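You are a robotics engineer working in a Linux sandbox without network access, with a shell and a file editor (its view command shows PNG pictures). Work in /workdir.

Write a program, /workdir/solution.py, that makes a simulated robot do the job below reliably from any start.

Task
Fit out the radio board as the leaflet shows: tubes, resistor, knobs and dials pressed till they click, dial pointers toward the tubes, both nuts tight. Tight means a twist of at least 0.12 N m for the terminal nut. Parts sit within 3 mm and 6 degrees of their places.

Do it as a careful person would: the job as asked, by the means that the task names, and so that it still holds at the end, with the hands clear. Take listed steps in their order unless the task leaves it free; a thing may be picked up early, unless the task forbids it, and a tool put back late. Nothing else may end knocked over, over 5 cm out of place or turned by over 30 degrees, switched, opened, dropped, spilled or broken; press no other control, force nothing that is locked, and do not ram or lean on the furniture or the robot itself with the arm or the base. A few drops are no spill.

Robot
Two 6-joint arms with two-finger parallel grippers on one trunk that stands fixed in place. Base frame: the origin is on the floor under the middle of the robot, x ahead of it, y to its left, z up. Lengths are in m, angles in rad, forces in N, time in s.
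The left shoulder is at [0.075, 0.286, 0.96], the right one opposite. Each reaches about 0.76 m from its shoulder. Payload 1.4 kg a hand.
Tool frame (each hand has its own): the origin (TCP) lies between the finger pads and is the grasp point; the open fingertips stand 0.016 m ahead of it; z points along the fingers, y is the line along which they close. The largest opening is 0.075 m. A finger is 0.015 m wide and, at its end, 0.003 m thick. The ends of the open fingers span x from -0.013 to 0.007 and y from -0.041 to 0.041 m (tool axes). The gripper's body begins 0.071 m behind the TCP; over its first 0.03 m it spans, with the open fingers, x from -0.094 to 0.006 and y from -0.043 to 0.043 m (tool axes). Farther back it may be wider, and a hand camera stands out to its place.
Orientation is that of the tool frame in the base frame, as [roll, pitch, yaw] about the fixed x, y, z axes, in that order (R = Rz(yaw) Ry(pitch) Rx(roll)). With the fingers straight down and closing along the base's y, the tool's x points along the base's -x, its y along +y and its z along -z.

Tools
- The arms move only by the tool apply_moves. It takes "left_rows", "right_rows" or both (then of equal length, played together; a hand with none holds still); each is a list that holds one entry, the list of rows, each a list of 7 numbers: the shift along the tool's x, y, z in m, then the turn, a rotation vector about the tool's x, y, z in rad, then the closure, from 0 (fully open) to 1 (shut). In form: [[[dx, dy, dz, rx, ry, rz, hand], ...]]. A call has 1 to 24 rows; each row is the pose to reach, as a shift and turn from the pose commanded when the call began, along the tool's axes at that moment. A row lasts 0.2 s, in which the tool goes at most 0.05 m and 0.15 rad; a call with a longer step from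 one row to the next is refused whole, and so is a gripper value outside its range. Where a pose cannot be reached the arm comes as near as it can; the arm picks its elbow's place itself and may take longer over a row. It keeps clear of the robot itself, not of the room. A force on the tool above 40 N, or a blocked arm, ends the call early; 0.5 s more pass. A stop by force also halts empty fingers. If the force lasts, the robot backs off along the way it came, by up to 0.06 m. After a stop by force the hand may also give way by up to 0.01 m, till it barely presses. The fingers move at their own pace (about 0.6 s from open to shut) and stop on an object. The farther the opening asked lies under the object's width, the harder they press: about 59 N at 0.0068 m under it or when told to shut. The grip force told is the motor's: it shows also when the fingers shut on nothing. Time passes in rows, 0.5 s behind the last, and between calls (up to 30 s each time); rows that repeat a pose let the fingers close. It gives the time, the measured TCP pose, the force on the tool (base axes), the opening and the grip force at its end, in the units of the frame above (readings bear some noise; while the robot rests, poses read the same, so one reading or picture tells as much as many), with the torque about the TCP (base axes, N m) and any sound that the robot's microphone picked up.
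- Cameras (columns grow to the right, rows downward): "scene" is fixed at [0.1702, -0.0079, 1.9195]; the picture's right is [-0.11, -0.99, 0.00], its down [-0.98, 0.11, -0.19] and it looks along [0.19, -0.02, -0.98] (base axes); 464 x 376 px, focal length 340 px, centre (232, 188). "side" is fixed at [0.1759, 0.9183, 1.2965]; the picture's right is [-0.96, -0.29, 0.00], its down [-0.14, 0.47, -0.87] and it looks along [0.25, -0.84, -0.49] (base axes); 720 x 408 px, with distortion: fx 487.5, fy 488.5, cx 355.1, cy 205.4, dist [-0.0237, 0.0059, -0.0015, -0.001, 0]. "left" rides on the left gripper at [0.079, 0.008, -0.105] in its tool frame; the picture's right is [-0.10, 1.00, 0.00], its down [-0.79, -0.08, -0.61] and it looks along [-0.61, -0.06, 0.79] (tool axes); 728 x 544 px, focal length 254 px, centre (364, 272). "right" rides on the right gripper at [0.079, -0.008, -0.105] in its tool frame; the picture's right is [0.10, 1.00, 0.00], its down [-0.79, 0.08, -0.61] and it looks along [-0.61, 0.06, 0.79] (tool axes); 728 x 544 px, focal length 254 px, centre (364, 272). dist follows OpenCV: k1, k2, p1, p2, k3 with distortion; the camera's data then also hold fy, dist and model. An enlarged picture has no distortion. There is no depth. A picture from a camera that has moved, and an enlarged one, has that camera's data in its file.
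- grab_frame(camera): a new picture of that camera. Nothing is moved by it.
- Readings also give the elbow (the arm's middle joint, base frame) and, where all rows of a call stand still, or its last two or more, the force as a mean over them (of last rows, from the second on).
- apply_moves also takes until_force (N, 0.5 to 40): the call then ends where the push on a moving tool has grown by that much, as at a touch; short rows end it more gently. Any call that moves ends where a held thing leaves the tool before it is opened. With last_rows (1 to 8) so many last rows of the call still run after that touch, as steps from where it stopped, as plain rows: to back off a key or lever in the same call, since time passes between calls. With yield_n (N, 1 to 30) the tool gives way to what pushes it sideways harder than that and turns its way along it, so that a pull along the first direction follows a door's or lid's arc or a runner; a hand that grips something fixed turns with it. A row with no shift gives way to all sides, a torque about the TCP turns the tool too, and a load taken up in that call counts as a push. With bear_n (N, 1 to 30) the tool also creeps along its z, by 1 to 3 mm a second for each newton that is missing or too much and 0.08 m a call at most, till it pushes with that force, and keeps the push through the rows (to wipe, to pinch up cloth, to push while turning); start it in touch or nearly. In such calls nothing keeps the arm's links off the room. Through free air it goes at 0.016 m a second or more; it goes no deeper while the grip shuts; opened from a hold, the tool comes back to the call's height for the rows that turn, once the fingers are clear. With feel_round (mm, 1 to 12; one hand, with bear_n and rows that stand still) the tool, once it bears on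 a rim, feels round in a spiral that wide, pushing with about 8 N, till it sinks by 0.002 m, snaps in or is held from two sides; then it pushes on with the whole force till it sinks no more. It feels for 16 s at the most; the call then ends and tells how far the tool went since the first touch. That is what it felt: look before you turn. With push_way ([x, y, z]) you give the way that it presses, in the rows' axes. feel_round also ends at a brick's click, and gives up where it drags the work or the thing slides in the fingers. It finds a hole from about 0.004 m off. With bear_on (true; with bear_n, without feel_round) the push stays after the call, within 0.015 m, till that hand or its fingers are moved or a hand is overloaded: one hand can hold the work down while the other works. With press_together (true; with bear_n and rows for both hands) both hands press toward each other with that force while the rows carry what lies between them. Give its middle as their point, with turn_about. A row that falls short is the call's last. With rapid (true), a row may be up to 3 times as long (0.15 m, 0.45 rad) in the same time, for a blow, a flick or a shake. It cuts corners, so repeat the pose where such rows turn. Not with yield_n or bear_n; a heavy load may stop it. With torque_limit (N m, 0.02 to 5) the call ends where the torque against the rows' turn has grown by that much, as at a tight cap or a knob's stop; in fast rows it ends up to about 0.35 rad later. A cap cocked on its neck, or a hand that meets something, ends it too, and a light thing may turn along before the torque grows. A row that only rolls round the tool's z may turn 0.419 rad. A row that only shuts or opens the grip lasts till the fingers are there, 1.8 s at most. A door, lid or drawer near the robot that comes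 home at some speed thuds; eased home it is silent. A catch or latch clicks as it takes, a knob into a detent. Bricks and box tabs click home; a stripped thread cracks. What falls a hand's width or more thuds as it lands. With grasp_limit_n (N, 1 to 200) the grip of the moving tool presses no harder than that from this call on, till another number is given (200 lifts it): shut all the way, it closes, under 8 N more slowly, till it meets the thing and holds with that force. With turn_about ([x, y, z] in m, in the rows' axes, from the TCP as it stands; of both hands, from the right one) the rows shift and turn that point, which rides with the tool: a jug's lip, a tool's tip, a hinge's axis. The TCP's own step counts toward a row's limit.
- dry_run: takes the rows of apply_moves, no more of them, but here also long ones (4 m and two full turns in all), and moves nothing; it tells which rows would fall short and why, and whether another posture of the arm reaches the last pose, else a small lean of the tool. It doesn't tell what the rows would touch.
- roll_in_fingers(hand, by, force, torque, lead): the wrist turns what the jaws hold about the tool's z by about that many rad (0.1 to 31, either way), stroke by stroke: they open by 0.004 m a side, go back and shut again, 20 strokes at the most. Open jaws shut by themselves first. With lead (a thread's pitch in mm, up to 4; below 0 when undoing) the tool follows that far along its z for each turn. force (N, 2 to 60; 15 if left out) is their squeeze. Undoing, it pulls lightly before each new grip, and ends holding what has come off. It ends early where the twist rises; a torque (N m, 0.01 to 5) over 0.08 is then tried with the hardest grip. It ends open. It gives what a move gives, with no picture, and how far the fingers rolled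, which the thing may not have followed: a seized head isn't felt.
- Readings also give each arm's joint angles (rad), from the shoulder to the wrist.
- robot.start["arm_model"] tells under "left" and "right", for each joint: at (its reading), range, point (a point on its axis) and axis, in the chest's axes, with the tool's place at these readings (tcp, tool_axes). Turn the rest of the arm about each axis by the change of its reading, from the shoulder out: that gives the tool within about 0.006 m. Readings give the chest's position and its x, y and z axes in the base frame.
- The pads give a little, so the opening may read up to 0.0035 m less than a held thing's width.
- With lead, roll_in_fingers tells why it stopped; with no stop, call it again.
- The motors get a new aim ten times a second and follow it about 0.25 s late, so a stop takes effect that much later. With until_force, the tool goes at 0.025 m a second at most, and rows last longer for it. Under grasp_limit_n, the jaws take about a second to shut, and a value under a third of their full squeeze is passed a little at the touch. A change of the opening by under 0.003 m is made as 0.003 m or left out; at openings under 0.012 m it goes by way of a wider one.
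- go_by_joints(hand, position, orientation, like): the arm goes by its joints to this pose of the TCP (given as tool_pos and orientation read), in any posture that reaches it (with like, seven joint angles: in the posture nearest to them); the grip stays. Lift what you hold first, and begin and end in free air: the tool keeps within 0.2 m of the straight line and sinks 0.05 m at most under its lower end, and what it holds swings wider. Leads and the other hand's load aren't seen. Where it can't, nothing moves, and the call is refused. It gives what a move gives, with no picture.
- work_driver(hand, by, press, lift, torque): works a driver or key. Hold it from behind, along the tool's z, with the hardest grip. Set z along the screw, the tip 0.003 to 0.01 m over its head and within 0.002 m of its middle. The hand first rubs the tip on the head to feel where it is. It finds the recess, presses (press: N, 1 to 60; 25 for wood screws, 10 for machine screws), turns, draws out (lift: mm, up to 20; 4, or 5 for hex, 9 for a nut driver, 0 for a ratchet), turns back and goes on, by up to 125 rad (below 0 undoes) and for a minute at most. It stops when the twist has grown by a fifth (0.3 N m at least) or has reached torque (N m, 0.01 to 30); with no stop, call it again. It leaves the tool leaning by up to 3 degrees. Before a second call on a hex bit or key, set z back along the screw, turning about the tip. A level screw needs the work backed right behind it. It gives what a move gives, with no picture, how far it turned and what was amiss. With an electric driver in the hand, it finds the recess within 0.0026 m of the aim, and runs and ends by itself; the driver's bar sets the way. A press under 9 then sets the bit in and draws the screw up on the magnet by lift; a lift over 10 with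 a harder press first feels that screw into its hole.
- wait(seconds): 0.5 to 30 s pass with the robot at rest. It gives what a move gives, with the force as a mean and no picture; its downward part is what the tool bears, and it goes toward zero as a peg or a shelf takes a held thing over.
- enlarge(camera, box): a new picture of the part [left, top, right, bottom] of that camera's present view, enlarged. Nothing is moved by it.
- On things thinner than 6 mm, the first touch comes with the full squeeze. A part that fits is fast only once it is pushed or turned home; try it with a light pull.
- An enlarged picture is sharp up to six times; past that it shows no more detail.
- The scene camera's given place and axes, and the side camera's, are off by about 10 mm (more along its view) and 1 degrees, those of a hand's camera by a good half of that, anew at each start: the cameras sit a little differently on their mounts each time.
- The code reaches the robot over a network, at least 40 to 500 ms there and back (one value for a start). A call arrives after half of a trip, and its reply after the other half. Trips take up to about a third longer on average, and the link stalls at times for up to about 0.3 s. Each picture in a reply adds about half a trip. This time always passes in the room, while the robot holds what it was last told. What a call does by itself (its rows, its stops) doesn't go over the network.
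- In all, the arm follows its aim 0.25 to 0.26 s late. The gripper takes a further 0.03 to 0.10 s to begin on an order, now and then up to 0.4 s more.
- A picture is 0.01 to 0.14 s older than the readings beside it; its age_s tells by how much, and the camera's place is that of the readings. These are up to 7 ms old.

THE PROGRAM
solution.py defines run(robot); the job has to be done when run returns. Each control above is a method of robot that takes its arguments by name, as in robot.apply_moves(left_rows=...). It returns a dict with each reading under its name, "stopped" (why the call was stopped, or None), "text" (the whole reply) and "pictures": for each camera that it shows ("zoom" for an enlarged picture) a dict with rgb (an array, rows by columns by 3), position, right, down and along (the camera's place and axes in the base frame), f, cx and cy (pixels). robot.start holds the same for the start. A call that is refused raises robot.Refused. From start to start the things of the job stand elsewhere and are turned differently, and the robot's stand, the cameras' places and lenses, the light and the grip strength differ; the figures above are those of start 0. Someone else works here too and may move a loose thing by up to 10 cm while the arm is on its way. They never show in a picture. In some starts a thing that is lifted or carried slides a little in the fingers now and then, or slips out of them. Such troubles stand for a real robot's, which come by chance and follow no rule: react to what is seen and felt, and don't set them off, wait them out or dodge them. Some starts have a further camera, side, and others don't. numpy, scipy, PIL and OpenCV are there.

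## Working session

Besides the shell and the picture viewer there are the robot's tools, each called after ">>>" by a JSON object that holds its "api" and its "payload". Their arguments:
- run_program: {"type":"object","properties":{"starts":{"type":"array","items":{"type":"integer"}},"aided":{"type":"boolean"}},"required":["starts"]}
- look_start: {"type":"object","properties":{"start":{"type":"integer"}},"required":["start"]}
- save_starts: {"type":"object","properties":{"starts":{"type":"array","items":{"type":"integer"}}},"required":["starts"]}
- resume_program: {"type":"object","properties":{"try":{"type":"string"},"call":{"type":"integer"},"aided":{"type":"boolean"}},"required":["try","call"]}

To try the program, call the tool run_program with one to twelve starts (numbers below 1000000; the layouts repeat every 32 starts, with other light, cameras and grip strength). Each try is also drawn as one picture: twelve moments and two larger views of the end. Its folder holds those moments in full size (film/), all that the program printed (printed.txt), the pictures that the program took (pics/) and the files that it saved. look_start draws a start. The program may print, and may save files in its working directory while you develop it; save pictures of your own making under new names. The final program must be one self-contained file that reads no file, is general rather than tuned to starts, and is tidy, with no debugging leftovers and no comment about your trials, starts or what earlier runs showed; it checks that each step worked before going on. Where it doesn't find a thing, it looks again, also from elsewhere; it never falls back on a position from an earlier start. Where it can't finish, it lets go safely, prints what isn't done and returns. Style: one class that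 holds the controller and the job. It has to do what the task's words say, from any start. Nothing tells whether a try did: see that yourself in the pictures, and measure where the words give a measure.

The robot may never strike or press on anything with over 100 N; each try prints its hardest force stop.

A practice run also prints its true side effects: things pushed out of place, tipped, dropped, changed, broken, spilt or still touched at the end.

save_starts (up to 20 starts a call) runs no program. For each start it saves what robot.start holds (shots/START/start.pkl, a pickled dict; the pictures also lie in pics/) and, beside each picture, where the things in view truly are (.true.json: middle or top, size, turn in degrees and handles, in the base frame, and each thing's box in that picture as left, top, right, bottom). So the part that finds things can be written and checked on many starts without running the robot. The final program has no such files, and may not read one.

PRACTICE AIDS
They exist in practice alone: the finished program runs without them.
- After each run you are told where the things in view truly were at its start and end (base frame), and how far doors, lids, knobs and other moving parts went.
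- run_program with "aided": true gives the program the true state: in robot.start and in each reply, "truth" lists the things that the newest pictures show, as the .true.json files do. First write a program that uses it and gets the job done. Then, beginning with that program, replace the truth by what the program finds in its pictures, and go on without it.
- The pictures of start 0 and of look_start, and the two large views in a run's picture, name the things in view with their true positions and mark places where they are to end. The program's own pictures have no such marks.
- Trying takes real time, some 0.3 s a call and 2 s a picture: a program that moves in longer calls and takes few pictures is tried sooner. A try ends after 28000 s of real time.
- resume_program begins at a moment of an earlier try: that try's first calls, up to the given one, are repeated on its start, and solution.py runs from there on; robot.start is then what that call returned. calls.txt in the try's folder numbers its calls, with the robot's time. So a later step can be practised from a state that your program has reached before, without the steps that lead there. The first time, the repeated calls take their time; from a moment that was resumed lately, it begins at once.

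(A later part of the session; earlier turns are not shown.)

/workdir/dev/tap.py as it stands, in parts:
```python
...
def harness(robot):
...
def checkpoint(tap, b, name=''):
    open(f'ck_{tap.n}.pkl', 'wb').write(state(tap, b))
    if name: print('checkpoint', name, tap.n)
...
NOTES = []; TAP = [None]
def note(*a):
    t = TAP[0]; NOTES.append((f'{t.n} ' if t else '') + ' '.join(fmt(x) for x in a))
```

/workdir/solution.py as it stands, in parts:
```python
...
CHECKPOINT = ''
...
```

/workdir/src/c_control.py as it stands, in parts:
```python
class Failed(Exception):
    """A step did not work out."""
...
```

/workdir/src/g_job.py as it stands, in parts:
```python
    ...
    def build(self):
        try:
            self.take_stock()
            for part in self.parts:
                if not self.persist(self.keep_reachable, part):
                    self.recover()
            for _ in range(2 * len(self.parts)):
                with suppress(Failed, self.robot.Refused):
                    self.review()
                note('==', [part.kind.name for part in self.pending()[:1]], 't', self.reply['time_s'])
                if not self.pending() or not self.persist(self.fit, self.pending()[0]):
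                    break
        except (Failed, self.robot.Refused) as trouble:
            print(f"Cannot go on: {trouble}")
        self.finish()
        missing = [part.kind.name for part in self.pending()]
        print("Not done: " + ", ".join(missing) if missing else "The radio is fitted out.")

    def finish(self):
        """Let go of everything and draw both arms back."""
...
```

```bash
cd /workdir && cat src/c_control.py && cat src/d_plan.py
```

```text
class Failed(Exception):
    """A step did not work out."""


class Stopped(Failed):
    """The robot ended a move early."""


class RadioBuilder:
    """Controller of both arms and the job they do."""

    def __init__(self, robot):
        self.robot = robot
        self.reply = robot.start
        self.random = np.random.default_rng(0)
        self.arms = {hand: SimpleNamespace(
            errors=NO_ERRORS, target=self.angles(hand), aim=None, sense=np.zeros(6), told_offsets=[],
            force=FREE, width=OPENING, held=None, grasp=None, first_grasp=None) for hand in SIDE}
        self.sounds = []
        self.sightings = []
        self.board_history = []
        self.parts = [SimpleNamespace(kind=spot.kind, place=spot, pose=None, last_seen=None, seated=False, done=False)
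                      for spot in PLACES]
        self.walls, self.racks, self.reserved = [], [], []
        self.table = self.doubt = self.scene = self.scene_pose = self.arrivals = None
        self.board_lost = True

    # Kinematics

    @property
    def board(self):
        x, y, yaw = self.board_history[-1]
        return shift(x, y, TABLE + BOARD_TOP) @ turn(Z, yaw)

    def angles(self, hand):
        q, mirror = self.reply[hand + "_joint angles"], -SIDE[hand]
        return np.array([mirror * q[0], q[1], q[3], q[4], mirror * (q[5] - np.pi / 2), mirror * q[6]])

    def tool(self, hand, angles=None):
        return tool_pose(hand, self.angles(hand) if angles is None else angles, self.arms[hand].errors)

    def solve(self, hand, pose):
        """Motor angles that truly bring the tool to the pose; NaN where it is out of reach."""
        errors = self.arms[hand].errors
        angles = solve_chain(invert(foot_pose(hand, errors)) @ pose) - errors[:6]
        angles = angles - errors[6:12] * weight_torques(angles)
        return np.where(((angles > LOWEST) & (angles < HIGHEST)).all(-1)[..., None], angles, np.nan)

    # Motion

    def reset_aim(self, hand):
        """Give the arm a known command again; rows are relative to it. Failing that, it is where it stands."""
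        arm = self.arms[hand]
        pose = tool_pose(hand, arm.target, NO_ERRORS)
        with suppress(self.robot.Refused):
            self.reply = self.robot.go_by_joints(hand=hand, position=pose[:3, 3].tolist(),
                                                 orientation=Rotation.from_matrix(pose[:3, :3]).as_euler("xyz").tolist())
        arm.aim, arm.sense = arm.target, np.zeros(6)

    def send(self, hand, aims):
        """Command these motor angles one after the other, in rows that the robot takes."""
        arm = self.arms[hand]
        rows = [arm.aim]
        for aim in aims:
            poses = chain(np.linspace(rows[-1], aim, 11))[-1]
            steps = 10 * to_step(invert(poses[:-1]) @ poses[1:])
            sweep = max(length(steps[:, :3]).max() / 0.048, length(steps[:, 3:]).max() / 0.145,
                        abs((aim - rows[-1]) / JOINT_STEP).max())
            share = np.linspace(0, 1, 2 + (sweep > 1) * int(1.35 * sweep))[1:, None]
            rows += list(rows[-1] + (aim - rows[-1]) * (share + share ** 2 * (3 - 2 * share) * 2) / 3)
        for first in range(1, len(rows), 24):
            steps = to_step(invert(chain(arm.aim)[-1]) @ chain(np.array(rows[first:first + 24]))[-1])
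            closure = np.full(len(steps), np.clip(1 - arm.width / OPENING, 0, 1))
            self.reply = self.robot.apply_moves(**{hand + "_rows": [np.c_[steps, closure].tolist()]})
            arm.aim = rows[first + len(steps) - 1]
            self.sounds.append(self.reply.get("heard"))
            if self.reply["stopped"] or "out of reach" in self.reply["text"]:
                arm.aim, arm.target, arm.force = None, self.angles(hand), FREE
                raise Stopped(self.reply["stopped"] or "the arm falls short")

    def play(self, hand, path, force=FREE):
        """Follow motor angles, leading each joint by its friction and by what it gives under a growing push."""
        arm, aims = self.arms[hand], []
        if arm.aim is None:
            self.reset_aim(hand)
        point = np.r_[middle_of(arm.held.kind, invert(arm.grasp)) if arm.held else FINGERTIP, 1]
        for target, push in zip(path, np.linspace(arm.force, force, len(path) + 1)[1:]):
            arm.sense = np.clip(arm.sense + (target - arm.target) / (0.1 * DEG), -1, 1)
            arm.target, frames = target, chain(target)
            give = joint_torques(frames, (frames[-1] @ point)[:3], push) / STIFFNESS
            aims.append(target + FRICTION_LAG * arm.sense + give)
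        arm.force = force
        self.send(hand, aims)

    def ease_in(self, hand, pose, onward):
        """Creep up to a pose as if on the way onward, so that friction holds each joint back alike every time."""
        arm = self.arms[hand]
        angles, farther = self.line(hand, pose, pose)[-1], self.line(hand, pose, onward)[-1]
        arm.target, arm.sense, arm.force = angles, np.where(farther - angles > -0.03 * DEG, 1.0, -1.0), FREE
        self.send(hand, [angles + arm.sense * (FRICTION_LAG - share * RUN_UP) for share in (1, 1, 0.6, 0.35, 0.18, 0.07, 0)])

    def line(self, hand, start, end, spacing=8 * MM):
        """Motor angles along a straight move of the tool; near full reach, where the joints race, in smaller steps."""
        step, ends = to_step(invert(start) @ end), self.solve(hand, np.array([start, end]))
        bend = np.nan_to_num(ends[1, 2] - ends[0, 2])
        count = int(max(length(step[:3]) / spacing, length(step[3:]) / 0.1, abs(bend) / (4 * spacing))) + 1
        path = self.solve(hand, start @ to_pose(np.linspace(0, 1, count + 1)[1:, None] * step))
        if np.isnan(path).any():
            raise Failed("the way leads out of reach")
        return path

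    # Looking

    def camera(self, hand, angles=None):
        return self.tool(hand, angles) @ camera_mount(hand, self.arms[hand].errors)

    def look(self, hand, points=None, box=None):
        """A view from a hand's camera, enlarged to just hold the given points."""
        arm, lens = self.arms[hand], self.robot.start["pictures"][hand]
        size = np.array(lens["rgb"].shape[1::-1])
        if points is not None:
            whole = SimpleNamespace(pose=self.camera(hand), focal=lens["f"], centre=np.array([lens["cx"], lens["cy"]]))
            pixels = np.clip(project(whole, points), 0, size)
            span = size * np.clip((np.ptp(pixels, axis=0) / size).max(), 1 / 6, 1)
            corner = np.clip((pixels.min(0) + pixels.max(0) - span) / 2, 0, size - span)
            box = np.r_[corner, corner + span]
        if box is None:
            picture = self.robot.grab_frame(camera=hand)["pictures"][hand]
        else:
            picture = self.robot.enlarge(camera=hand, box=np.round(box, 2).tolist())["pictures"]["zoom"]
        view = to_view(picture)
        # The told camera pose gives steadier motor angles than their readings, but for an offset.
        told = view.pose @ invert(MOUNT[hand])
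        arm.told_offsets.append((told - tool_pose(hand, self.angles(hand), NO_ERRORS))[:3, 3])
        angles = solve_chain(invert(foot_pose(hand, NO_ERRORS)) @ shift(*-np.mean(arm.told_offsets[-20:], 0)) @ told)
        view.hand, view.angles = hand, self.angles(hand) if np.isnan(angles).any() else angles
        view.pose = self.camera(hand, view.angles)
        return view

    def hide_hand(self, view):
        for corners in finger_corners(self.reply[view.hand + "_width"]) + [BODY]:
            hide(view, carry(self.tool(view.hand, view.angles), corners))
        return view

    # Calibration

    def move_board(self, pose):
        """Take the board to lie at this pose from now on, with the parts that sit on it."""
        seated = [(part, invert(self.board) @ part.pose) for part in self.parts if part.seated and part.pose is not None]
        self.board_history.append(np.r_[pose[:2, 3], heading_of(pose)])
        self.board_lost = False
        for part, seat in seated:
            part.pose = self.board @ seat

    def remember_board(self, view, fit):
        """Keep a sighting of the board, weighed by what its edges tell and by the joints' play."""
        nudged = self.camera(view.hand, view.angles + np.eye(6) * 0.08 * DEG)
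        play = to_step(invert(fit.pose) @ view.pose @ invert(nudged) @ fit.pose)
        spread = (np.linalg.inv(fit.information + certainty(50, 50, 50, 20, 20, 20)) + play.T @ play
                  + np.linalg.inv(certainty(0.2, 0.2, 0.2, 0.04, 0.04, 0.04)))
        self.sightings.append((view.hand, view.angles, invert(fit.pose) @ view.pose,
                               np.linalg.inv(np.linalg.cholesky(spread)), len(self.board_history) - 1))

    def calibrate(self):
        """Fit both arms' errors and the board's places to all sightings."""
        groups = {hand: [np.array(column) for column in zip(*[s[1:] for s in self.sightings if s[0] == hand])]
                  for hand in SIDE}

        def misfit(values):
            scaled, places = values[:48].reshape(2, 24), values[48:].reshape(-1, 3)
            boards = shift(places[:, 0], places[:, 1], TABLE + BOARD_TOP) @ turn(Z, places[:, 2])
            misses = [scaled.ravel()]
            for hand, errors in zip(SIDE, scaled * ARM_SPREAD):
                if groups[hand]:
                    angles, seen, weight, place = groups[hand]
                    cameras = tool_pose(hand, angles, errors) @ camera_mount(hand, errors)
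                    misses.append((weight @ to_step(seen @ invert(cameras) @ boards[place])[..., None]).ravel())
            return np.concatenate(misses)

        guess = np.concatenate([arm.errors / ARM_SPREAD for arm in self.arms.values()] + self.board_history)
        values = least_squares(misfit, guess, loss="soft_l1", f_scale=2.5, x_scale="jac", ftol=1e-4).x
        for arm, scaled in zip(self.arms.values(), values[:48].reshape(2, 24)):
            arm.errors = scaled * ARM_SPREAD
        self.board_history = list(values[48:].reshape(-1, 3))

    def sight_board(self, hand, points=None, box=None):
        """Look for the board and use what is seen for the calibration."""
        view = self.hide_hand(self.look(hand, points, box))
        fit = search_board(view, ([self.board] if self.board_history else []) + spot_board(view)[:3])
        note('sight', hand, fit and (fit.share, fit.count))
        if fit:
            if self.board_lost:
                self.move_board(fit.pose)
            self.remember_board(view, fit)
            self.calibrate()
        return fit

    def calibration_poses(self, hand, count):
        """Very different postures, high over the table, that all see the board."""
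        draw, many = self.random.uniform, 4000
        x, y = self.board[0, 3] + draw(-0.2, 0.08, many), self.board[1, 3] + draw(-0.25, 0.25, many)
        tools = shift(x, y, draw(0.9, 0.99, many)) @ pointing(
            outward(hand, x, y) + draw(-1.2, 1.2, many), draw(-0.1, 0.9, many), draw(-1.8, 1.8, many))
        angles = self.solve(hand, tools)
        marks = carry(invert(tools @ MOUNT[hand]) @ self.board, np.array([(u, v, 10) for _, u, v in FIXTURES]) * MM)
        across, down = abs(marks[..., 0] / marks[..., 2]), marks[..., 1] / marks[..., 2]
        seen = (across < 1.3) & (down > -1) & (down < np.minimum(0.35, 2 * across - 0.2)) & (length(marks) < 0.33)
        high = carry(tools, hand_balls(0)[:, :3])[..., 2].min(1) > 0.875
        angles = angles[((seen & (marks[..., 2] > 0)).mean(1) > 0.7) & high & (x > 0.27) & (x < 0.55)
                        & (abs(y) < 0.26) & (angles[:, 2] > 0.6) & ~np.isnan(angles).any(1)]
        chosen = [self.arms[hand].target]
        for limit in [1.0] + [np.inf] * (count - 1):
            novelty = length((angles[:, None] - np.array(chosen)) * (2, 1.5, 1, 1, 1, 0.7)).min(1)
            chosen.append(angles[np.argmax(novelty * (novelty < limit))])
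        return chosen[1:]

    def overlook_board(self, hand):
        """Look for the board from high above until it shows."""
        side = SIDE[hand]
        for x, y, heading in ((0.36, 0.08, -0.2), (0.3, 0.0, -0.3), (0.38, 0.14, -0.6), (0.3, 0.16, 0.0)):
            self.play(hand, [self.solve(hand, shift(x, y * side, 0.98) @ pointing(heading * side, 0.12))])
            if self.sight_board(hand, box=(80, 0, 648, 424)):
                return
        raise Failed("the board is not to be seen")

    def calibrate_arm(self, hand):
        self.overlook_board(hand)
        for angles in self.calibration_poses(hand, 6):
            self.play(hand, [angles])
            self.sight_board(hand, carry(self.board, np.array(grid((-0.17, 0.17), (-0.09, 0.09), (0,))).T))
        self.play(hand, [PARKED])

    # Keeping clear

    def things(self, without=None):
        """Obstacles on and around the table."""
        blocks = TRUNK + self.walls + self.racks + self.reserved + [place_block(self.board, item) for item in BOARD_BLOCKS]
        return blocks + [item for part in self.parts if part is not without and part.pose is not None
                         for item in blocks_of(part.kind, part.pose)]

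    def obstacles(self, hand, without=None):
        """Everything that this arm must not touch; the other one is parked whenever it moves."""
        centres, _ = self.balls(OTHER[hand], PARKED, OPENING)
        return self.things(without) + [block(shift(*centre), 0, 0, -0.05, 0.05, 0.075)
                                       for centre in centres[[0, 52, 58, 59, 63]]]

    def balls(self, hand, angles, width, load=None):
        """Centres and radii of balls that cover the arm from the forearm on, and what it carries."""
        errors = self.arms[hand].errors
        frames = chain(angles + errors[:6] + errors[6:12] * weight_torques(angles))
        foot = foot_pose(hand, errors)
        groups = [(frames[-1], hand_balls(width))] + [(frames[k], balls) for k, balls in LINK_BALLS.items()]
        groups += [] if load is None else [(frames[-1], load)]
        return (np.concatenate([carry(foot @ frame, balls[:, :3]) for frame, balls in groups], -2),
                np.concatenate([balls[:, 3] for _, balls in groups]))

    def clearances(self, hand, angles, obstacles):
        """Room around each ball of the arm and of the part that it holds."""
        arm = self.arms[hand]
        width, load = arm.width, None
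        if arm.held:
            width, balls = jaws(arm.held.kind, 0), arm.held.kind.balls
            load = np.c_[carry(invert(arm.grasp), balls[:, :3]), balls[:, 3]]
        centres, radii = self.balls(hand, angles, width, load)
        return distance_to(obstacles, centres) - radii

    def park(self, hand):
        if abs(self.arms[hand].target - PARKED).max() > 0.05:
            self.travel(hand, PARKED)

    def wander(self, hand, angles):
        """Postures near the given ones, mostly with the tool higher or drawn back."""
        draw, count = self.random.uniform, len(angles)
        spread = draw(0.01, 0.12, count)
        shake = self.random.normal(size=(count, 6)) * spread[:, None]
        moved = self.solve(hand, shift(z=draw(0, 0.06 + spread)) @ self.tool(hand, angles) @ shift(z=-draw(0, spread))
                           @ to_pose(shake * (0.5, 0.5, 0.5, 2, 2, 2)))
        bent = np.clip(angles + shake * (2, 1, 2, 4, 4, 4) - np.outer(spread, (0, 3, 0, 0, 0, 0)), LOWEST, HIGHEST)
        return np.where(np.isnan(moved).any(1, keepdims=True), bent, moved)

    def travel(self, hand, goal):
        """Move to these motor angles by a short way that keeps clear of everything; ways are grown from both ends."""
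        if np.isnan(goal).any():
            raise Failed("the goal is out of reach")
        self.park(OTHER[hand])
        ends, obstacles = np.array([self.arms[hand].target, goal]), self.obstacles(hand)
        room = self.clearances(hand, ends, obstacles)

        def is_clear(starts, stops):
            angles = np.linspace(starts, stops, 17, axis=1)[:, 1:]
            away = abs(angles[:, :, None] - ends).max(-1)[..., None]
            needed = np.minimum((room - 2 * MM + 0.03 * away).min(2), 22 * MM)
            return (self.clearances(hand, angles, obstacles) > needed).all((1, 2))

        trees = [[end[None]] for end in ends]
        for attempt in range(16):
            tips = [np.array([way[-1] for way in tree]) for tree in trees]
            spent = [np.array([length(np.diff(way, axis=0)).sum() + 0.2 * len(way) for way in tree]) for tree in trees]
            totals = spent[0][:, None] + spent[1] + length(tips[0][:, None] - tips[1])
            pairs = np.argsort((totals * self.random.random(totals.shape) ** (attempt / 5) ** 2).ravel())[:120]
            out, back = np.unravel_index(pairs[np.argsort(totals.flat[pairs])], totals.shape)
            for k in np.flatnonzero(is_clear(tips[0][out], tips[1][back]))[:1]:
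                return self.play(hand, np.vstack([trees[0][out[k]][1:], trees[1][back[k]][::-1]]))
            for tree, tip in zip(trees, tips):
                parents = self.random.integers(len(tree), size=40)
                grown = self.wander(hand, tip[parents])
                tree += [np.vstack([tree[parents[k]], grown[k]]) for k in np.flatnonzero(is_clear(tip[parents], grown))]
        raise Failed("there is no free way")

    def vantage(self, hand, point, cost, distance):
        """Motor angles from which the camera sees the point well; cost rates the way from point to camera."""
        draw, count = self.random.uniform, 6000
        tools = pointing(outward(hand, *point[:2]) + draw(-1.6, 1.6, count), draw(-0.3, 1.1, count),
                         1.5 * draw(-1, 1, count) ** 3)
        ray = unit(np.c_[draw(-0.5, 0.5, count), draw(-0.75, -0.15, count), np.ones(count)])
        seen = carry(MOUNT[hand], ray * draw(*distance, count)[:, None])
        tools[:, :3, 3] = point - (tools[:, :3, :3] @ seen[..., None])[..., 0]
        angles, eyes = self.solve(hand, tools), (tools @ MOUNT[hand])[:, :3, 3]
        costs = cost(eyes - point) + 0.1 * length(angles - self.arms[hand].target)
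        order = np.argsort(costs)[:np.isfinite(costs).sum()]
        obstacles = self.obstacles(hand)
        for first in range(0, len(order), 200):
            batch = order[first:first + 200]
            sight = point + unit(eyes[batch] - point)[:, None] * np.linspace(0.055, distance[0], 8)[:, None]
            free = ((self.clearances(hand, angles[batch], obstacles).min(1) > 25 * MM)
                    & (distance_to(obstacles, sight).min(1) > 8 * MM))
            if free.any():
                return costs[batch[free][0]], angles[batch[free][0]], hand
        return np.inf, None, hand

    # Choosing grasps

    def rate_poses(self, hand, tools, obstacles, width, care=1.0):
        """Cost of having the tool at these poses: small where there is room and the joints are free."""
        angles, costs = self.solve(hand, tools), np.full(len(tools), np.inf)
        reached = ~np.isnan(angles).any(1)
        if reached.any():
            centres, radii = self.balls(hand, angles[reached], width)
            needed = 0.4 * MM + 0.05 * length(centres - tools[reached, None, :3, 3])
            spare = (distance_to(obstacles, centres) - radii - needed) / (2 * MM + needed)
            slack = np.minimum(angles - LOWEST, HIGHEST - angles)[reached]
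            crowding = np.sqrt(np.exp(-2 * np.maximum(spare, -1)).sum(1))
            strain = 2 * np.exp(-slack / 0.1).sum(1) + (np.maximum(0.85 - angles[reached, 2], 0) / 0.17) ** 2
            costs[reached] = np.where(spare.min(1) > care - 1, crowding + strain, np.inf)
        return costs

    def rate_grasps(self, hand, part, poses, grasps, headroom):
        """Cost of taking the part from these poses or leaving it there, with so much room above them."""
        tools = poses @ grasps
        costs = np.where(tools[:, 2, 2] < -0.25, 0.0, np.inf)
        others, care = self.obstacles(hand, without=part), 0.5 if self.arms[hand].held else 1.0
        stages = ((tools, GAP, 1.0), (tools @ shift(z=-BACK_OFF), GAP, 0.2), (tools @ shift(z=-BACK_OFF / 2), GAP, 0.2),
                  (shift(z=headroom) @ tools, 0, 0.2))
        for stage, gap, weight in stages:
            alive = np.isfinite(costs)
            costs[alive] += weight * self.rate_poses(hand, stage[alive], others, jaws(part.kind, gap), care)
        return costs

    def holds(self, hand, part, pose, headroom):
        """Grasps that this hand can take on the part at the pose, with their costs."""
        values, found = self.random.random((30000, 5)), []
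        for _ in range(3):
            grasps, contact = to_grasps(part.kind, values)
            wanted = min(13 * MM, 0.9 * np.ptp(part.kind.grip[1:]))
            costs = np.where(contact > 0.3 * wanted, 2.5 * np.maximum(1 - contact / wanted, 0), np.inf)
            alive = np.flatnonzero(np.isfinite(costs) & ((pose @ grasps)[:, 2, 2] < -0.25))
            alive = alive[~np.isnan(self.solve(hand, pose @ grasps[alive])).any(1)][:2500]
            balls = hand_balls(jaws(part.kind, GAP))
            own = distance_to(blocks_of(part.kind, shift(z=2)), carry(shift(z=2) @ grasps[alive], balls[:, :3]))
            alive = alive[(own - balls[:, 3]).min(1) > 1.5 * MM]
            end_on = np.clip((unit((grasps[alive] @ MOUNT[hand])[:, :3, 3])[:, 2] - 0.9) / 0.07, 0, 1)
            costs = costs[alive] + 1.5 * end_on + self.rate_grasps(hand, part, pose, grasps[alive], headroom)
            good = np.isfinite(costs)
            found.append((grasps[alive][good], costs[good]))
            if good.sum() > 500 or not len(alive):
                break
            values = self.random.choice(values[alive][good | ~good.any()], 6000) + self.random.normal(size=(6000, 5)) * (
                0.15, 0.02, 0.015, 0.15, 0.15)
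            values = np.where(np.arange(5) == 1, values % 1, np.clip(values, 0, 1))
        return tuple(np.concatenate(column) for column in zip(*found))

    def best_at(self, hand, part, holds, poses, headroom, count):
        """For each pose, the best of these holds there: its cost in all, the grasp and the part's turn."""
        grasps, costs = holds
        if not len(costs):
            return np.full(len(poses), np.inf), poses, poses
        odds = np.exp(-(costs - costs.min()) / 1.5)
        chosen = self.random.choice(len(costs), len(poses) * count, p=odds / odds.sum())
        spins, period = self.random.uniform(0, 2 * np.pi, len(chosen)), part.kind.period
        spun = np.repeat(poses, count, 0) @ turn(Z, period * np.round(spins / period) if period else spins)
        totals = costs[chosen] + self.rate_grasps(hand, part, spun, grasps[chosen], headroom)
        best = totals.reshape(-1, count).argmin(1) + count * np.arange(len(poses))
        return totals[best], grasps[chosen][best], spun[best]

    def stopovers(self, part):
        """Poses in which the part can be left on the bare table, and the cost of going on from each to its seat.

        Some are tipped, so that the part settles into a rest that the hand could not turn it to.
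        """
        draw, kind_of_part, places, rests = self.random.uniform, part.kind, [], []
        inner = cv2.erode(np.uint8(self.table), np.ones((41, 41))) > 0
        for tilt, leeway in kind_of_part.tilts[kind_of_part.tilts[:, 0] < np.pi]:
            spots = self.random.choice(MAP[inner & (abs(MAP_Y) < 0.48) & (MAP_X < 0.62)], 12000)
            spots = shift(*spots.T) @ turn(Z, draw(0, 7, len(spots)))
            balls = carry(spots @ laid(kind_of_part, tilt), kind_of_part.balls[:, :3])
            room = gap_to(self.things(part), balls) - kind_of_part.balls[:, 3]
            places += list(spots[room.min(1) > 15 * MM][:300 if tilt else 120])
            rests += [(tilt, leeway)] * (len(places) - len(rests))
        places, (tilts, leeways), spins = np.array(places), np.array(rests).T, turn(Z, draw(0, 7, len(places)))
        poses = places @ laid(kind_of_part, tilts) @ spins
        seat, headroom = self.board @ part.place.seat, part.place.headroom
        costs = [self.best_at(hand, part, self.holds(hand, part, seat, headroom), poses, LIFT, 120)[0] for hand in SIDE]
        # Where a second stopover is needed, it helps to lie near a good one and much like it.
        costs, roll = np.min(costs, 0), np.arctan2(poses[:, 2, 1], poses[:, 2, 0])
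        apart = 3 * length(poses[:, None, :3, 2] - poses[:, :3, 2]) + 10 * length(poses[:, None, :3, 3] - poses[:, :3, 3])
        if kind_of_part.period:
            apart += 10 * abs(wrap(roll[:, None] - roll, kind_of_part.period)) * np.outer(tilts > 0, tilts > 0)
        costs = np.minimum(costs, 8 + (np.minimum(costs, 30) + apart).min(1))
        # A coil stands on its pins only just.
        costs += 8 * bool(kind_of_part.extras) * (tilts == 0)
        chosen, tips = np.tile(np.flatnonzero(leeways), 2), draw(0.3, 1, 2 * np.count_nonzero(leeways))
        tipped = places[chosen] @ laid(kind_of_part, tilts[chosen] + tips * leeways[chosen]) @ spins[chosen]
        return np.concatenate([poses, tipped]), np.r_[costs, costs[chosen] + 2 + 3 * tips ** 2]

    def plan_pick(self, part, stopovers=None):
        """A hand and grasp that take the part to its seat, or else to one of the stopovers given with them; or None."""
        holds = {hand: self.holds(hand, part, part.pose, LIFT) for hand in SIDE}

        def best(poses, onward, headroom, count):
            options = []
            for hand in SIDE:
                costs, grasps, _ = self.best_at(hand, part, holds[hand], poses, headroom, count)
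                options.append(((costs + onward).min(), hand, grasps[np.argmin(costs + onward)]))
            return min(options, key=first_of)

        direct = (np.inf,) if stopovers else best((self.board @ part.place.seat)[None], 0, part.place.headroom, 5000)
        note('plan', {hand: (len(holds[hand][1]), holds[hand][1].min(initial=99)) for hand in SIDE}, 'direct', direct[:2])
        if direct[0] < 6:
            return *direct[1:], None
        stopovers = stopovers or self.stopovers(part)
        detour = best(*stopovers, LIFT, 120)
        note('detour', detour[:2], stopovers[1].min())
        if np.isinf(min(direct[0], detour[0])):
            return None
        return (*direct[1:], None) if direct[0] < detour[0] + 2 else (*detour[1:], stopovers)

    def destination(self, hand, poses, onward, headroom):
        """The best of these poses for the part as it is held now, or None if there is no room for the hand."""
        arm = self.arms[hand]
        count = 8 if arm.held.kind.period else max(60, 1000 // len(poses))
        costs, _, spun = self.best_at(hand, arm.held, (arm.grasp[None], np.zeros(1)), poses, headroom, count)
        note('destination', (costs + onward).min())
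        return spun[np.argmin(costs + onward)] if np.isfinite(costs).any() else None

    def plan_drag(self, part):
        """A hand, its pose at the part's far edge (in the part's frame) and the way to draw the part; or None."""
        draw, count, options = self.random.uniform, 6000, []
        kind_of_part, middle = part.kind, middle_of(part.kind, part.pose)
        for hand, side in SIDE.items():
            headings = outward(hand, *middle[:2]) + 2.2 * draw(-1, 1, count) ** 3
            tools, facing = to_touches(kind_of_part, part.pose, headings, draw(0.5, 1.25, count),
                                       self.random.choice((-np.pi / 2, 0, np.pi / 2), count))
            tools = shift(*(-2 * MM * facing).T) @ tools
            ways = (turn(Z, headings + draw(-0.6, 0.6, count)) @ (-1, 0, 0, 0))[:, :3] * draw(0.025, 0.1, count)[:, None]
            # A steep side hooks the part well, but would tip a tall one.
            costs = (40 * length((middle + ways)[:, :2] - (0.42, 0.28 * side)) - 3 * (facing * unit(ways)).sum(1)
                     * (1 if middle[2] - TABLE < kind_of_part.radius * 1.2 else 0))
            things, obstacles = self.things(part), self.obstacles(hand, without=part)
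            for stage in [shift(*(share * ways).T) for share in (0, 0.3, 0.65, 1)]:
                alive = np.isfinite(costs)
                room = gap_to(things, carry(stage[alive] @ part.pose, kind_of_part.balls[:, :3])) - kind_of_part.balls[:, 3]
                now = gap_to(things, carry(part.pose, kind_of_part.balls[:, :3])) - kind_of_part.balls[:, 3]
                costs[alive] += np.where(room.min(1) > min(now.min() - 1 * MM, 4 * MM), 0, np.inf)
                costs[alive] += 0.4 * self.rate_poses(hand, stage[alive] @ tools[alive], obstacles, 0)
            for stage in (tools @ shift(z=-BACK_OFF), shift(*(ways + (0, 0, LIFT)).T) @ tools):
                alive = np.isfinite(costs)
                costs[alive] += 0.1 * self.rate_poses(hand, stage[alive], obstacles, 0)
            options.append((costs.min(), hand, invert(part.pose) @ tools[costs.argmin()], ways[costs.argmin()]))
        cost, *plan = min(options, key=first_of)
        note('drag', cost, plan[0], describe(part.pose @ plan[1]), plan[2] * 1e3)
        return plan if np.isfinite(cost) else None
```

```bash
cd /workdir && cat dev/tr.py dev/nts.py; wc src/*.py; ls runs | tail -30
```

```text
import sys,glob,re
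for d in sorted(glob.glob(f'/workdir/runs/{sys.argv[1]}_start*'),key=lambda d:int(d.split('start')[1])):
    L=open(d+'/notes.txt').read().split('\n'); part=''; out=[]
    for l in L:
        if ' == ' in l: part=l.split()[2]
        if '!!' in l or 'BUG' in l:
            t=re.sub(r'stopped in row \d+ \((\w)\w+ hand\)',r'\1',l.split('!! ')[-1].replace('silvered tube','silv')).split(';')[0][:48]
            if out and out[-1][1:3]==[part,t]: out[-1][3]+=1
            else: out.append([l.split()[0],part,t,1])
    print(d.split('_')[-1])
    for n,p,t,k in out: print('   ',n,'#'+p,t,'x%d'%k if k>1 else '')
import sys,re
run,a,b=sys.argv[1],int(sys.argv[2]),int(sys.argv[3]); skip=sys.argv[4] if len(sys.argv)>4 else '^$'
for l in open(f'/workdir/runs/{run}/notes.txt'):
    m=re.match(r'(\d+) ',l)
    if m and a<=int(m[1])<=b and not re.search(skip,l): print(l.rstrip()[:140])
   174    940   6487 src/a_head.py
   567   4285  30966 src/b_model.py
   229   1718  12756 src/b_search.py
   233   1392  12701 src/c_control.py
   250   1899  16332 src/d_plan.py
   285   1957  16851 src/e_find.py
   268   1704  14185 src/f_handle.py
   180    823   8044 src/g_job.py
  2186  14718 118322 total
025_start0
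025_start6
025_start7
025_start9
026_start4
026_start9
027_start1
027_start10
027_start11
027_start12
027_start13
027_start14
027_start16
027_start19
027_start2
027_start3
027_start5
027_start8
028_start32
028_start33
028_start34
028_start35
028_start36
028_start37
028_start40
028_start42
028_start43
028_start45
028_start46
028_start48
```

```bash
cd /workdir && cat > dev/full.py <<'E'
import builtins
def print(*a): note('!!', *a)
class Cap(BaseException): pass
def run(robot):
    tap, b = harness(robot); TAP[0] = tap; bugs = [0]; t0 = time.process_time()
    def flush(): open('notes.txt', 'w').write('\n'.join(NOTES) + '\n')
    def guard(f):
        def g(*a):
            if b.reply['time_s'] > 2500 or bugs[0] > 6: raise Cap()
            try: return f(*a)
            except (Failed, robot.Refused): raise
            except Exception as e:
                note('BUG', traceback.format_exc()); bugs[0] += 1; raise Failed('bug ' + repr(e))
        return g
    review = b.review
    def reviewed():
        if all(a.held is None for a in b.arms.values()): checkpoint(tap, b)
        flush(); note('cpu', time.process_time() - t0)
        return review()
    b.review = guard(reviewed); b.fit = guard(b.fit); b.watch_table = guard(b.watch_table); b.inspect = guard(b.inspect)
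    b.keep_reachable = guard(b.keep_reachable)
    if CHECKPOINT: b.take_stock = lambda: None; b.keep_reachable = lambda part: True
    try: b.build()
    except Cap: note('!! CAP'); b.finish()
    except Exception: note('BUG', traceback.format_exc())
    flush(); finish(tap, b)
    builtins.print('not done', [k for k, p in enumerate(b.parts) if not p.done], 'troubles', sum('!!' in n for n in NOTES) - 1, 'bugs', sum('BUG' in n for n in NOTES))
E
python - <<'P'
exec(open('/workdir/tmp/ed.py').read())
import inspect
print(open('/workdir/tmp/ed.py').read())
P
sed -i "s/note('==', \[part.kind.name for part in self.pending()\[:1\]\], 't', self.reply\['time_s'\])/note('==', len(self.parts) - len(self.pending()), [part.kind.name for part in self.pending()[:1]], 't', self.reply['time_s'])/" src/g_job.py && grep -n "'=='" src/g_job.py; ./mk.sh full; cat dev/s1.py
```

```text
import re
def sub(f,a,b,n=1):
    p='/workdir/src/'+f; s=open(p).read(); assert s.count(a)>=1,(f,a); assert n==0 or s.count(a)==n,(f,a,s.count(a)); open(p,'w').write(s.replace(a,b))
def method(f,name,new):
    """replace a whole def (method or function)"""
    p='/workdir/src/'+f; s=open(p).read(); m=re.search(r'^( *)def '+name+r'\(',s,re.M); assert m,(f,name); ind=m[1]
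    e=re.compile(r'\n\n+(?='+ind+r'\S)' if not ind else r'\n\n+(?= {0,4}\S)').search(s,m.end()); end=e.start() if e else len(s.rstrip('\n'))
    open(p,'w').write(s[:m.start()]+new.strip('\n')+s[end:])

161:                note('==', len(self.parts) - len(self.pending()), [part.kind.name for part in self.pending()[:1]], 't', self.reply['time_s'])
exec(open('dev/p5.py').read())
class Sim(RadioBuilder):
    def angles(s,h): return s.arms[h].target if hasattr(s,'arms') and h in s.arms else PARKED
    def play(s,h,path,force=FREE):
        a=s.arms[h]; path=np.array(path); assert not np.isnan(path).any(); a.target=path[-1]
        s.reply=dict(s.reply); s.reply[h+'_width']=a.width; s.reply[h+'_gripper_force']=0; s.reply[h+'_wrist_force']=0
    def ease_in(s,h,pose,on): s.arms[h].target=s.line(h,pose,pose)[-1]; s.line(h,pose,on)
    def grip(s,h,w):
        s.arms[h].width=w; r=w or jaws(s.cur.kind,0); s.reply[h+'_width']=r; return r
    def look(s,h,points=None,box=None): return SimpleNamespace(hand=h,angles=s.arms[h].target,pose=s.camera(h))
    def hide_hand(s,v): return v
    def locate(s,p):
        if p.pose is None:
            T=s.left; t=np.arccos(T[2,2].clip(-1,1)); t=max(x for x in p.kind.tilts[:,0] if x<t+1e-3); pl=shift(*mid(p.kind,T)[:2],TABLE)@turn(Z,np.arctan2(T[1,2],T[0,2]))
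            p.pose=pl@laid(p.kind,t)@turn(Z,1.0)
        s.cur=p; v=s.view_of(corners_of(p.kind,p.pose,.02),(24 if p.kind.extras else 55)*DEG,(.16,.4),[]); r=v.pose[:3,3]-mid(p.kind,p.pose); note('view',v.hand,length(r),np.arcsin(unit(r)[2])/DEG)
    def watch_table(s,p=None):
        if p: p.pose=s.left if getattr(s,'keep',None) is None else s.keep
    def inspect(s): s.keep=s.cur.pose
    def overview(s): pass
    def refit(s,v,k,pose): return SimpleNamespace(pose=pose,share=1)
    def see_held(s,h,around=None): s.reply[h+'_width']=jaws(s.arms[h].held.kind,0)
    def measure(s,h,seat):
        T=invert(s.board)@s.tool(h)@invert(s.arms[h].grasp); return shift(z=-min((T-seat)[2,3],.02))@T if s.leaning else T
    leaning=False
    def leave(s,h,p): s.left=p.pose; super().leave(h,p)
    def see_pins(s,h):
        q=s.posture_to_show(h); s.travel(h,q); note('show',q)
    def bear(s,h,f,steps=3): s.leaning=f[2]<0
    def press(s,h): return True
    def see_seated(s,p,h=None): return shift(),p.pose
    def tighten(s,part):
        h,G=s.plan_strokes(part); part.pose=s.board@part.place.seat; s.grip(h,jaws(part.kind,.004)); s.travel(h,s.solve(h,shift(z=LIFT)@part.pose@G[len(G)//2])); part.pose=shift(z=-THREAD)@part.pose; s.arms[h].target=s.solve(h,shift(z=LIFT)@part.pose@G[-3]); len(G)<14 and print('   strokes',h,len(G),describe(part.pose@G[len(G)//2]))
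    def drag(s,p,*k): a=mid(p.kind,p.pose); super().drag(p,*k); print('   drag',p.kind.name,a[:2],'->',mid(p.kind,p.pose)[:2],[n for n in NOTES if n.startswith('drag')][-1])
    def set_down(s,h,st=None): p=s.arms[h].held; a=mid(p.kind,s.tool(h)@invert(s.arms[h].grasp)); super().set_down(h,st); print('   down',p.kind.name,h,a[:2],'->',mid(p.kind,s.left)[:2],[n for n in NOTES if n.startswith('down')][-1])
def sim(i):
    D=load(f'01[23]_start{i}'); b=Sim(Dummy()); b.board_lost=False; b.board_history=[D['board'][-1]]; b.reply={h+k:0 for h in SIDE for k in ('_width','_gripper_force')}
    for h in SIDE: b.arms[h].errors=D['arms'][h].errors; b.arms[h].target=PARKED
    b.walls,b.racks,b.table=pickle.load(open(f'tmp/furn{i}.pkl','rb'))
    for p,T in zip(b.parts,pickle.load(open(f'tmp/res{i}.pkl','rb'))):
        m=mid(p.kind,T); flip=shift(*m)@turn(Z,np.pi)@shift(*-m)@T
        if i==3 and is_upright(T) and 'tube' in p.kind.name: T=shift(.457,.335,TABLE+.005) if m[0]>.3 else shift(.197,.309,TABLE)@p.kind.rests[0]
        if i==4 and p.kind.name=='red coil': T=flip
        if i==8 and m[0]>.68 and 'silv' in p.kind.name: T=shift(.019,.011)@flip
        p.pose=T; p.last_seen=m
    return b
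if __name__=='__main__':
  for i in map(int,sys.argv[1:]):
    t0=time.time(); b=sim(i); NOTES.clear(); print('START',i,b.board_history[-1])
    if os.environ.get('FLIP'):
        for k,p in enumerate(b.parts):
            if p.kind.name in('can','nut','knob','dial') or k==6: p.pose=shift(*mid(p.kind,p.pose)[:2],TABLE)@turn(Z,k)@laid(p.kind,p.kind.tilts[2 if k%2==0 else 1,0])
    for p in b.parts: b.persist(b.keep_reachable,p)
    for k,p in enumerate(b.parts):
        note('==',k,p.kind.name); n=[0]
        def step(p):
            n[0]+=1
            return True if n[0]>5 else b.fit(p)
        b.persist(step,p)
        if not p.seated:
            print('   FAILED',k,p.kind.name,p.last_seen[:2],p.pose[:3,2] if p.pose is not None else None); p.pose=b.board@p.place.seat; p.done=True
            for a in b.arms.values(): a.held=None; a.target=PARKED
    open(f'tmp/notes{i}.txt','w').write('\n'.join(NOTES)); print('   time',round(time.time()-t0),flush=True)
```

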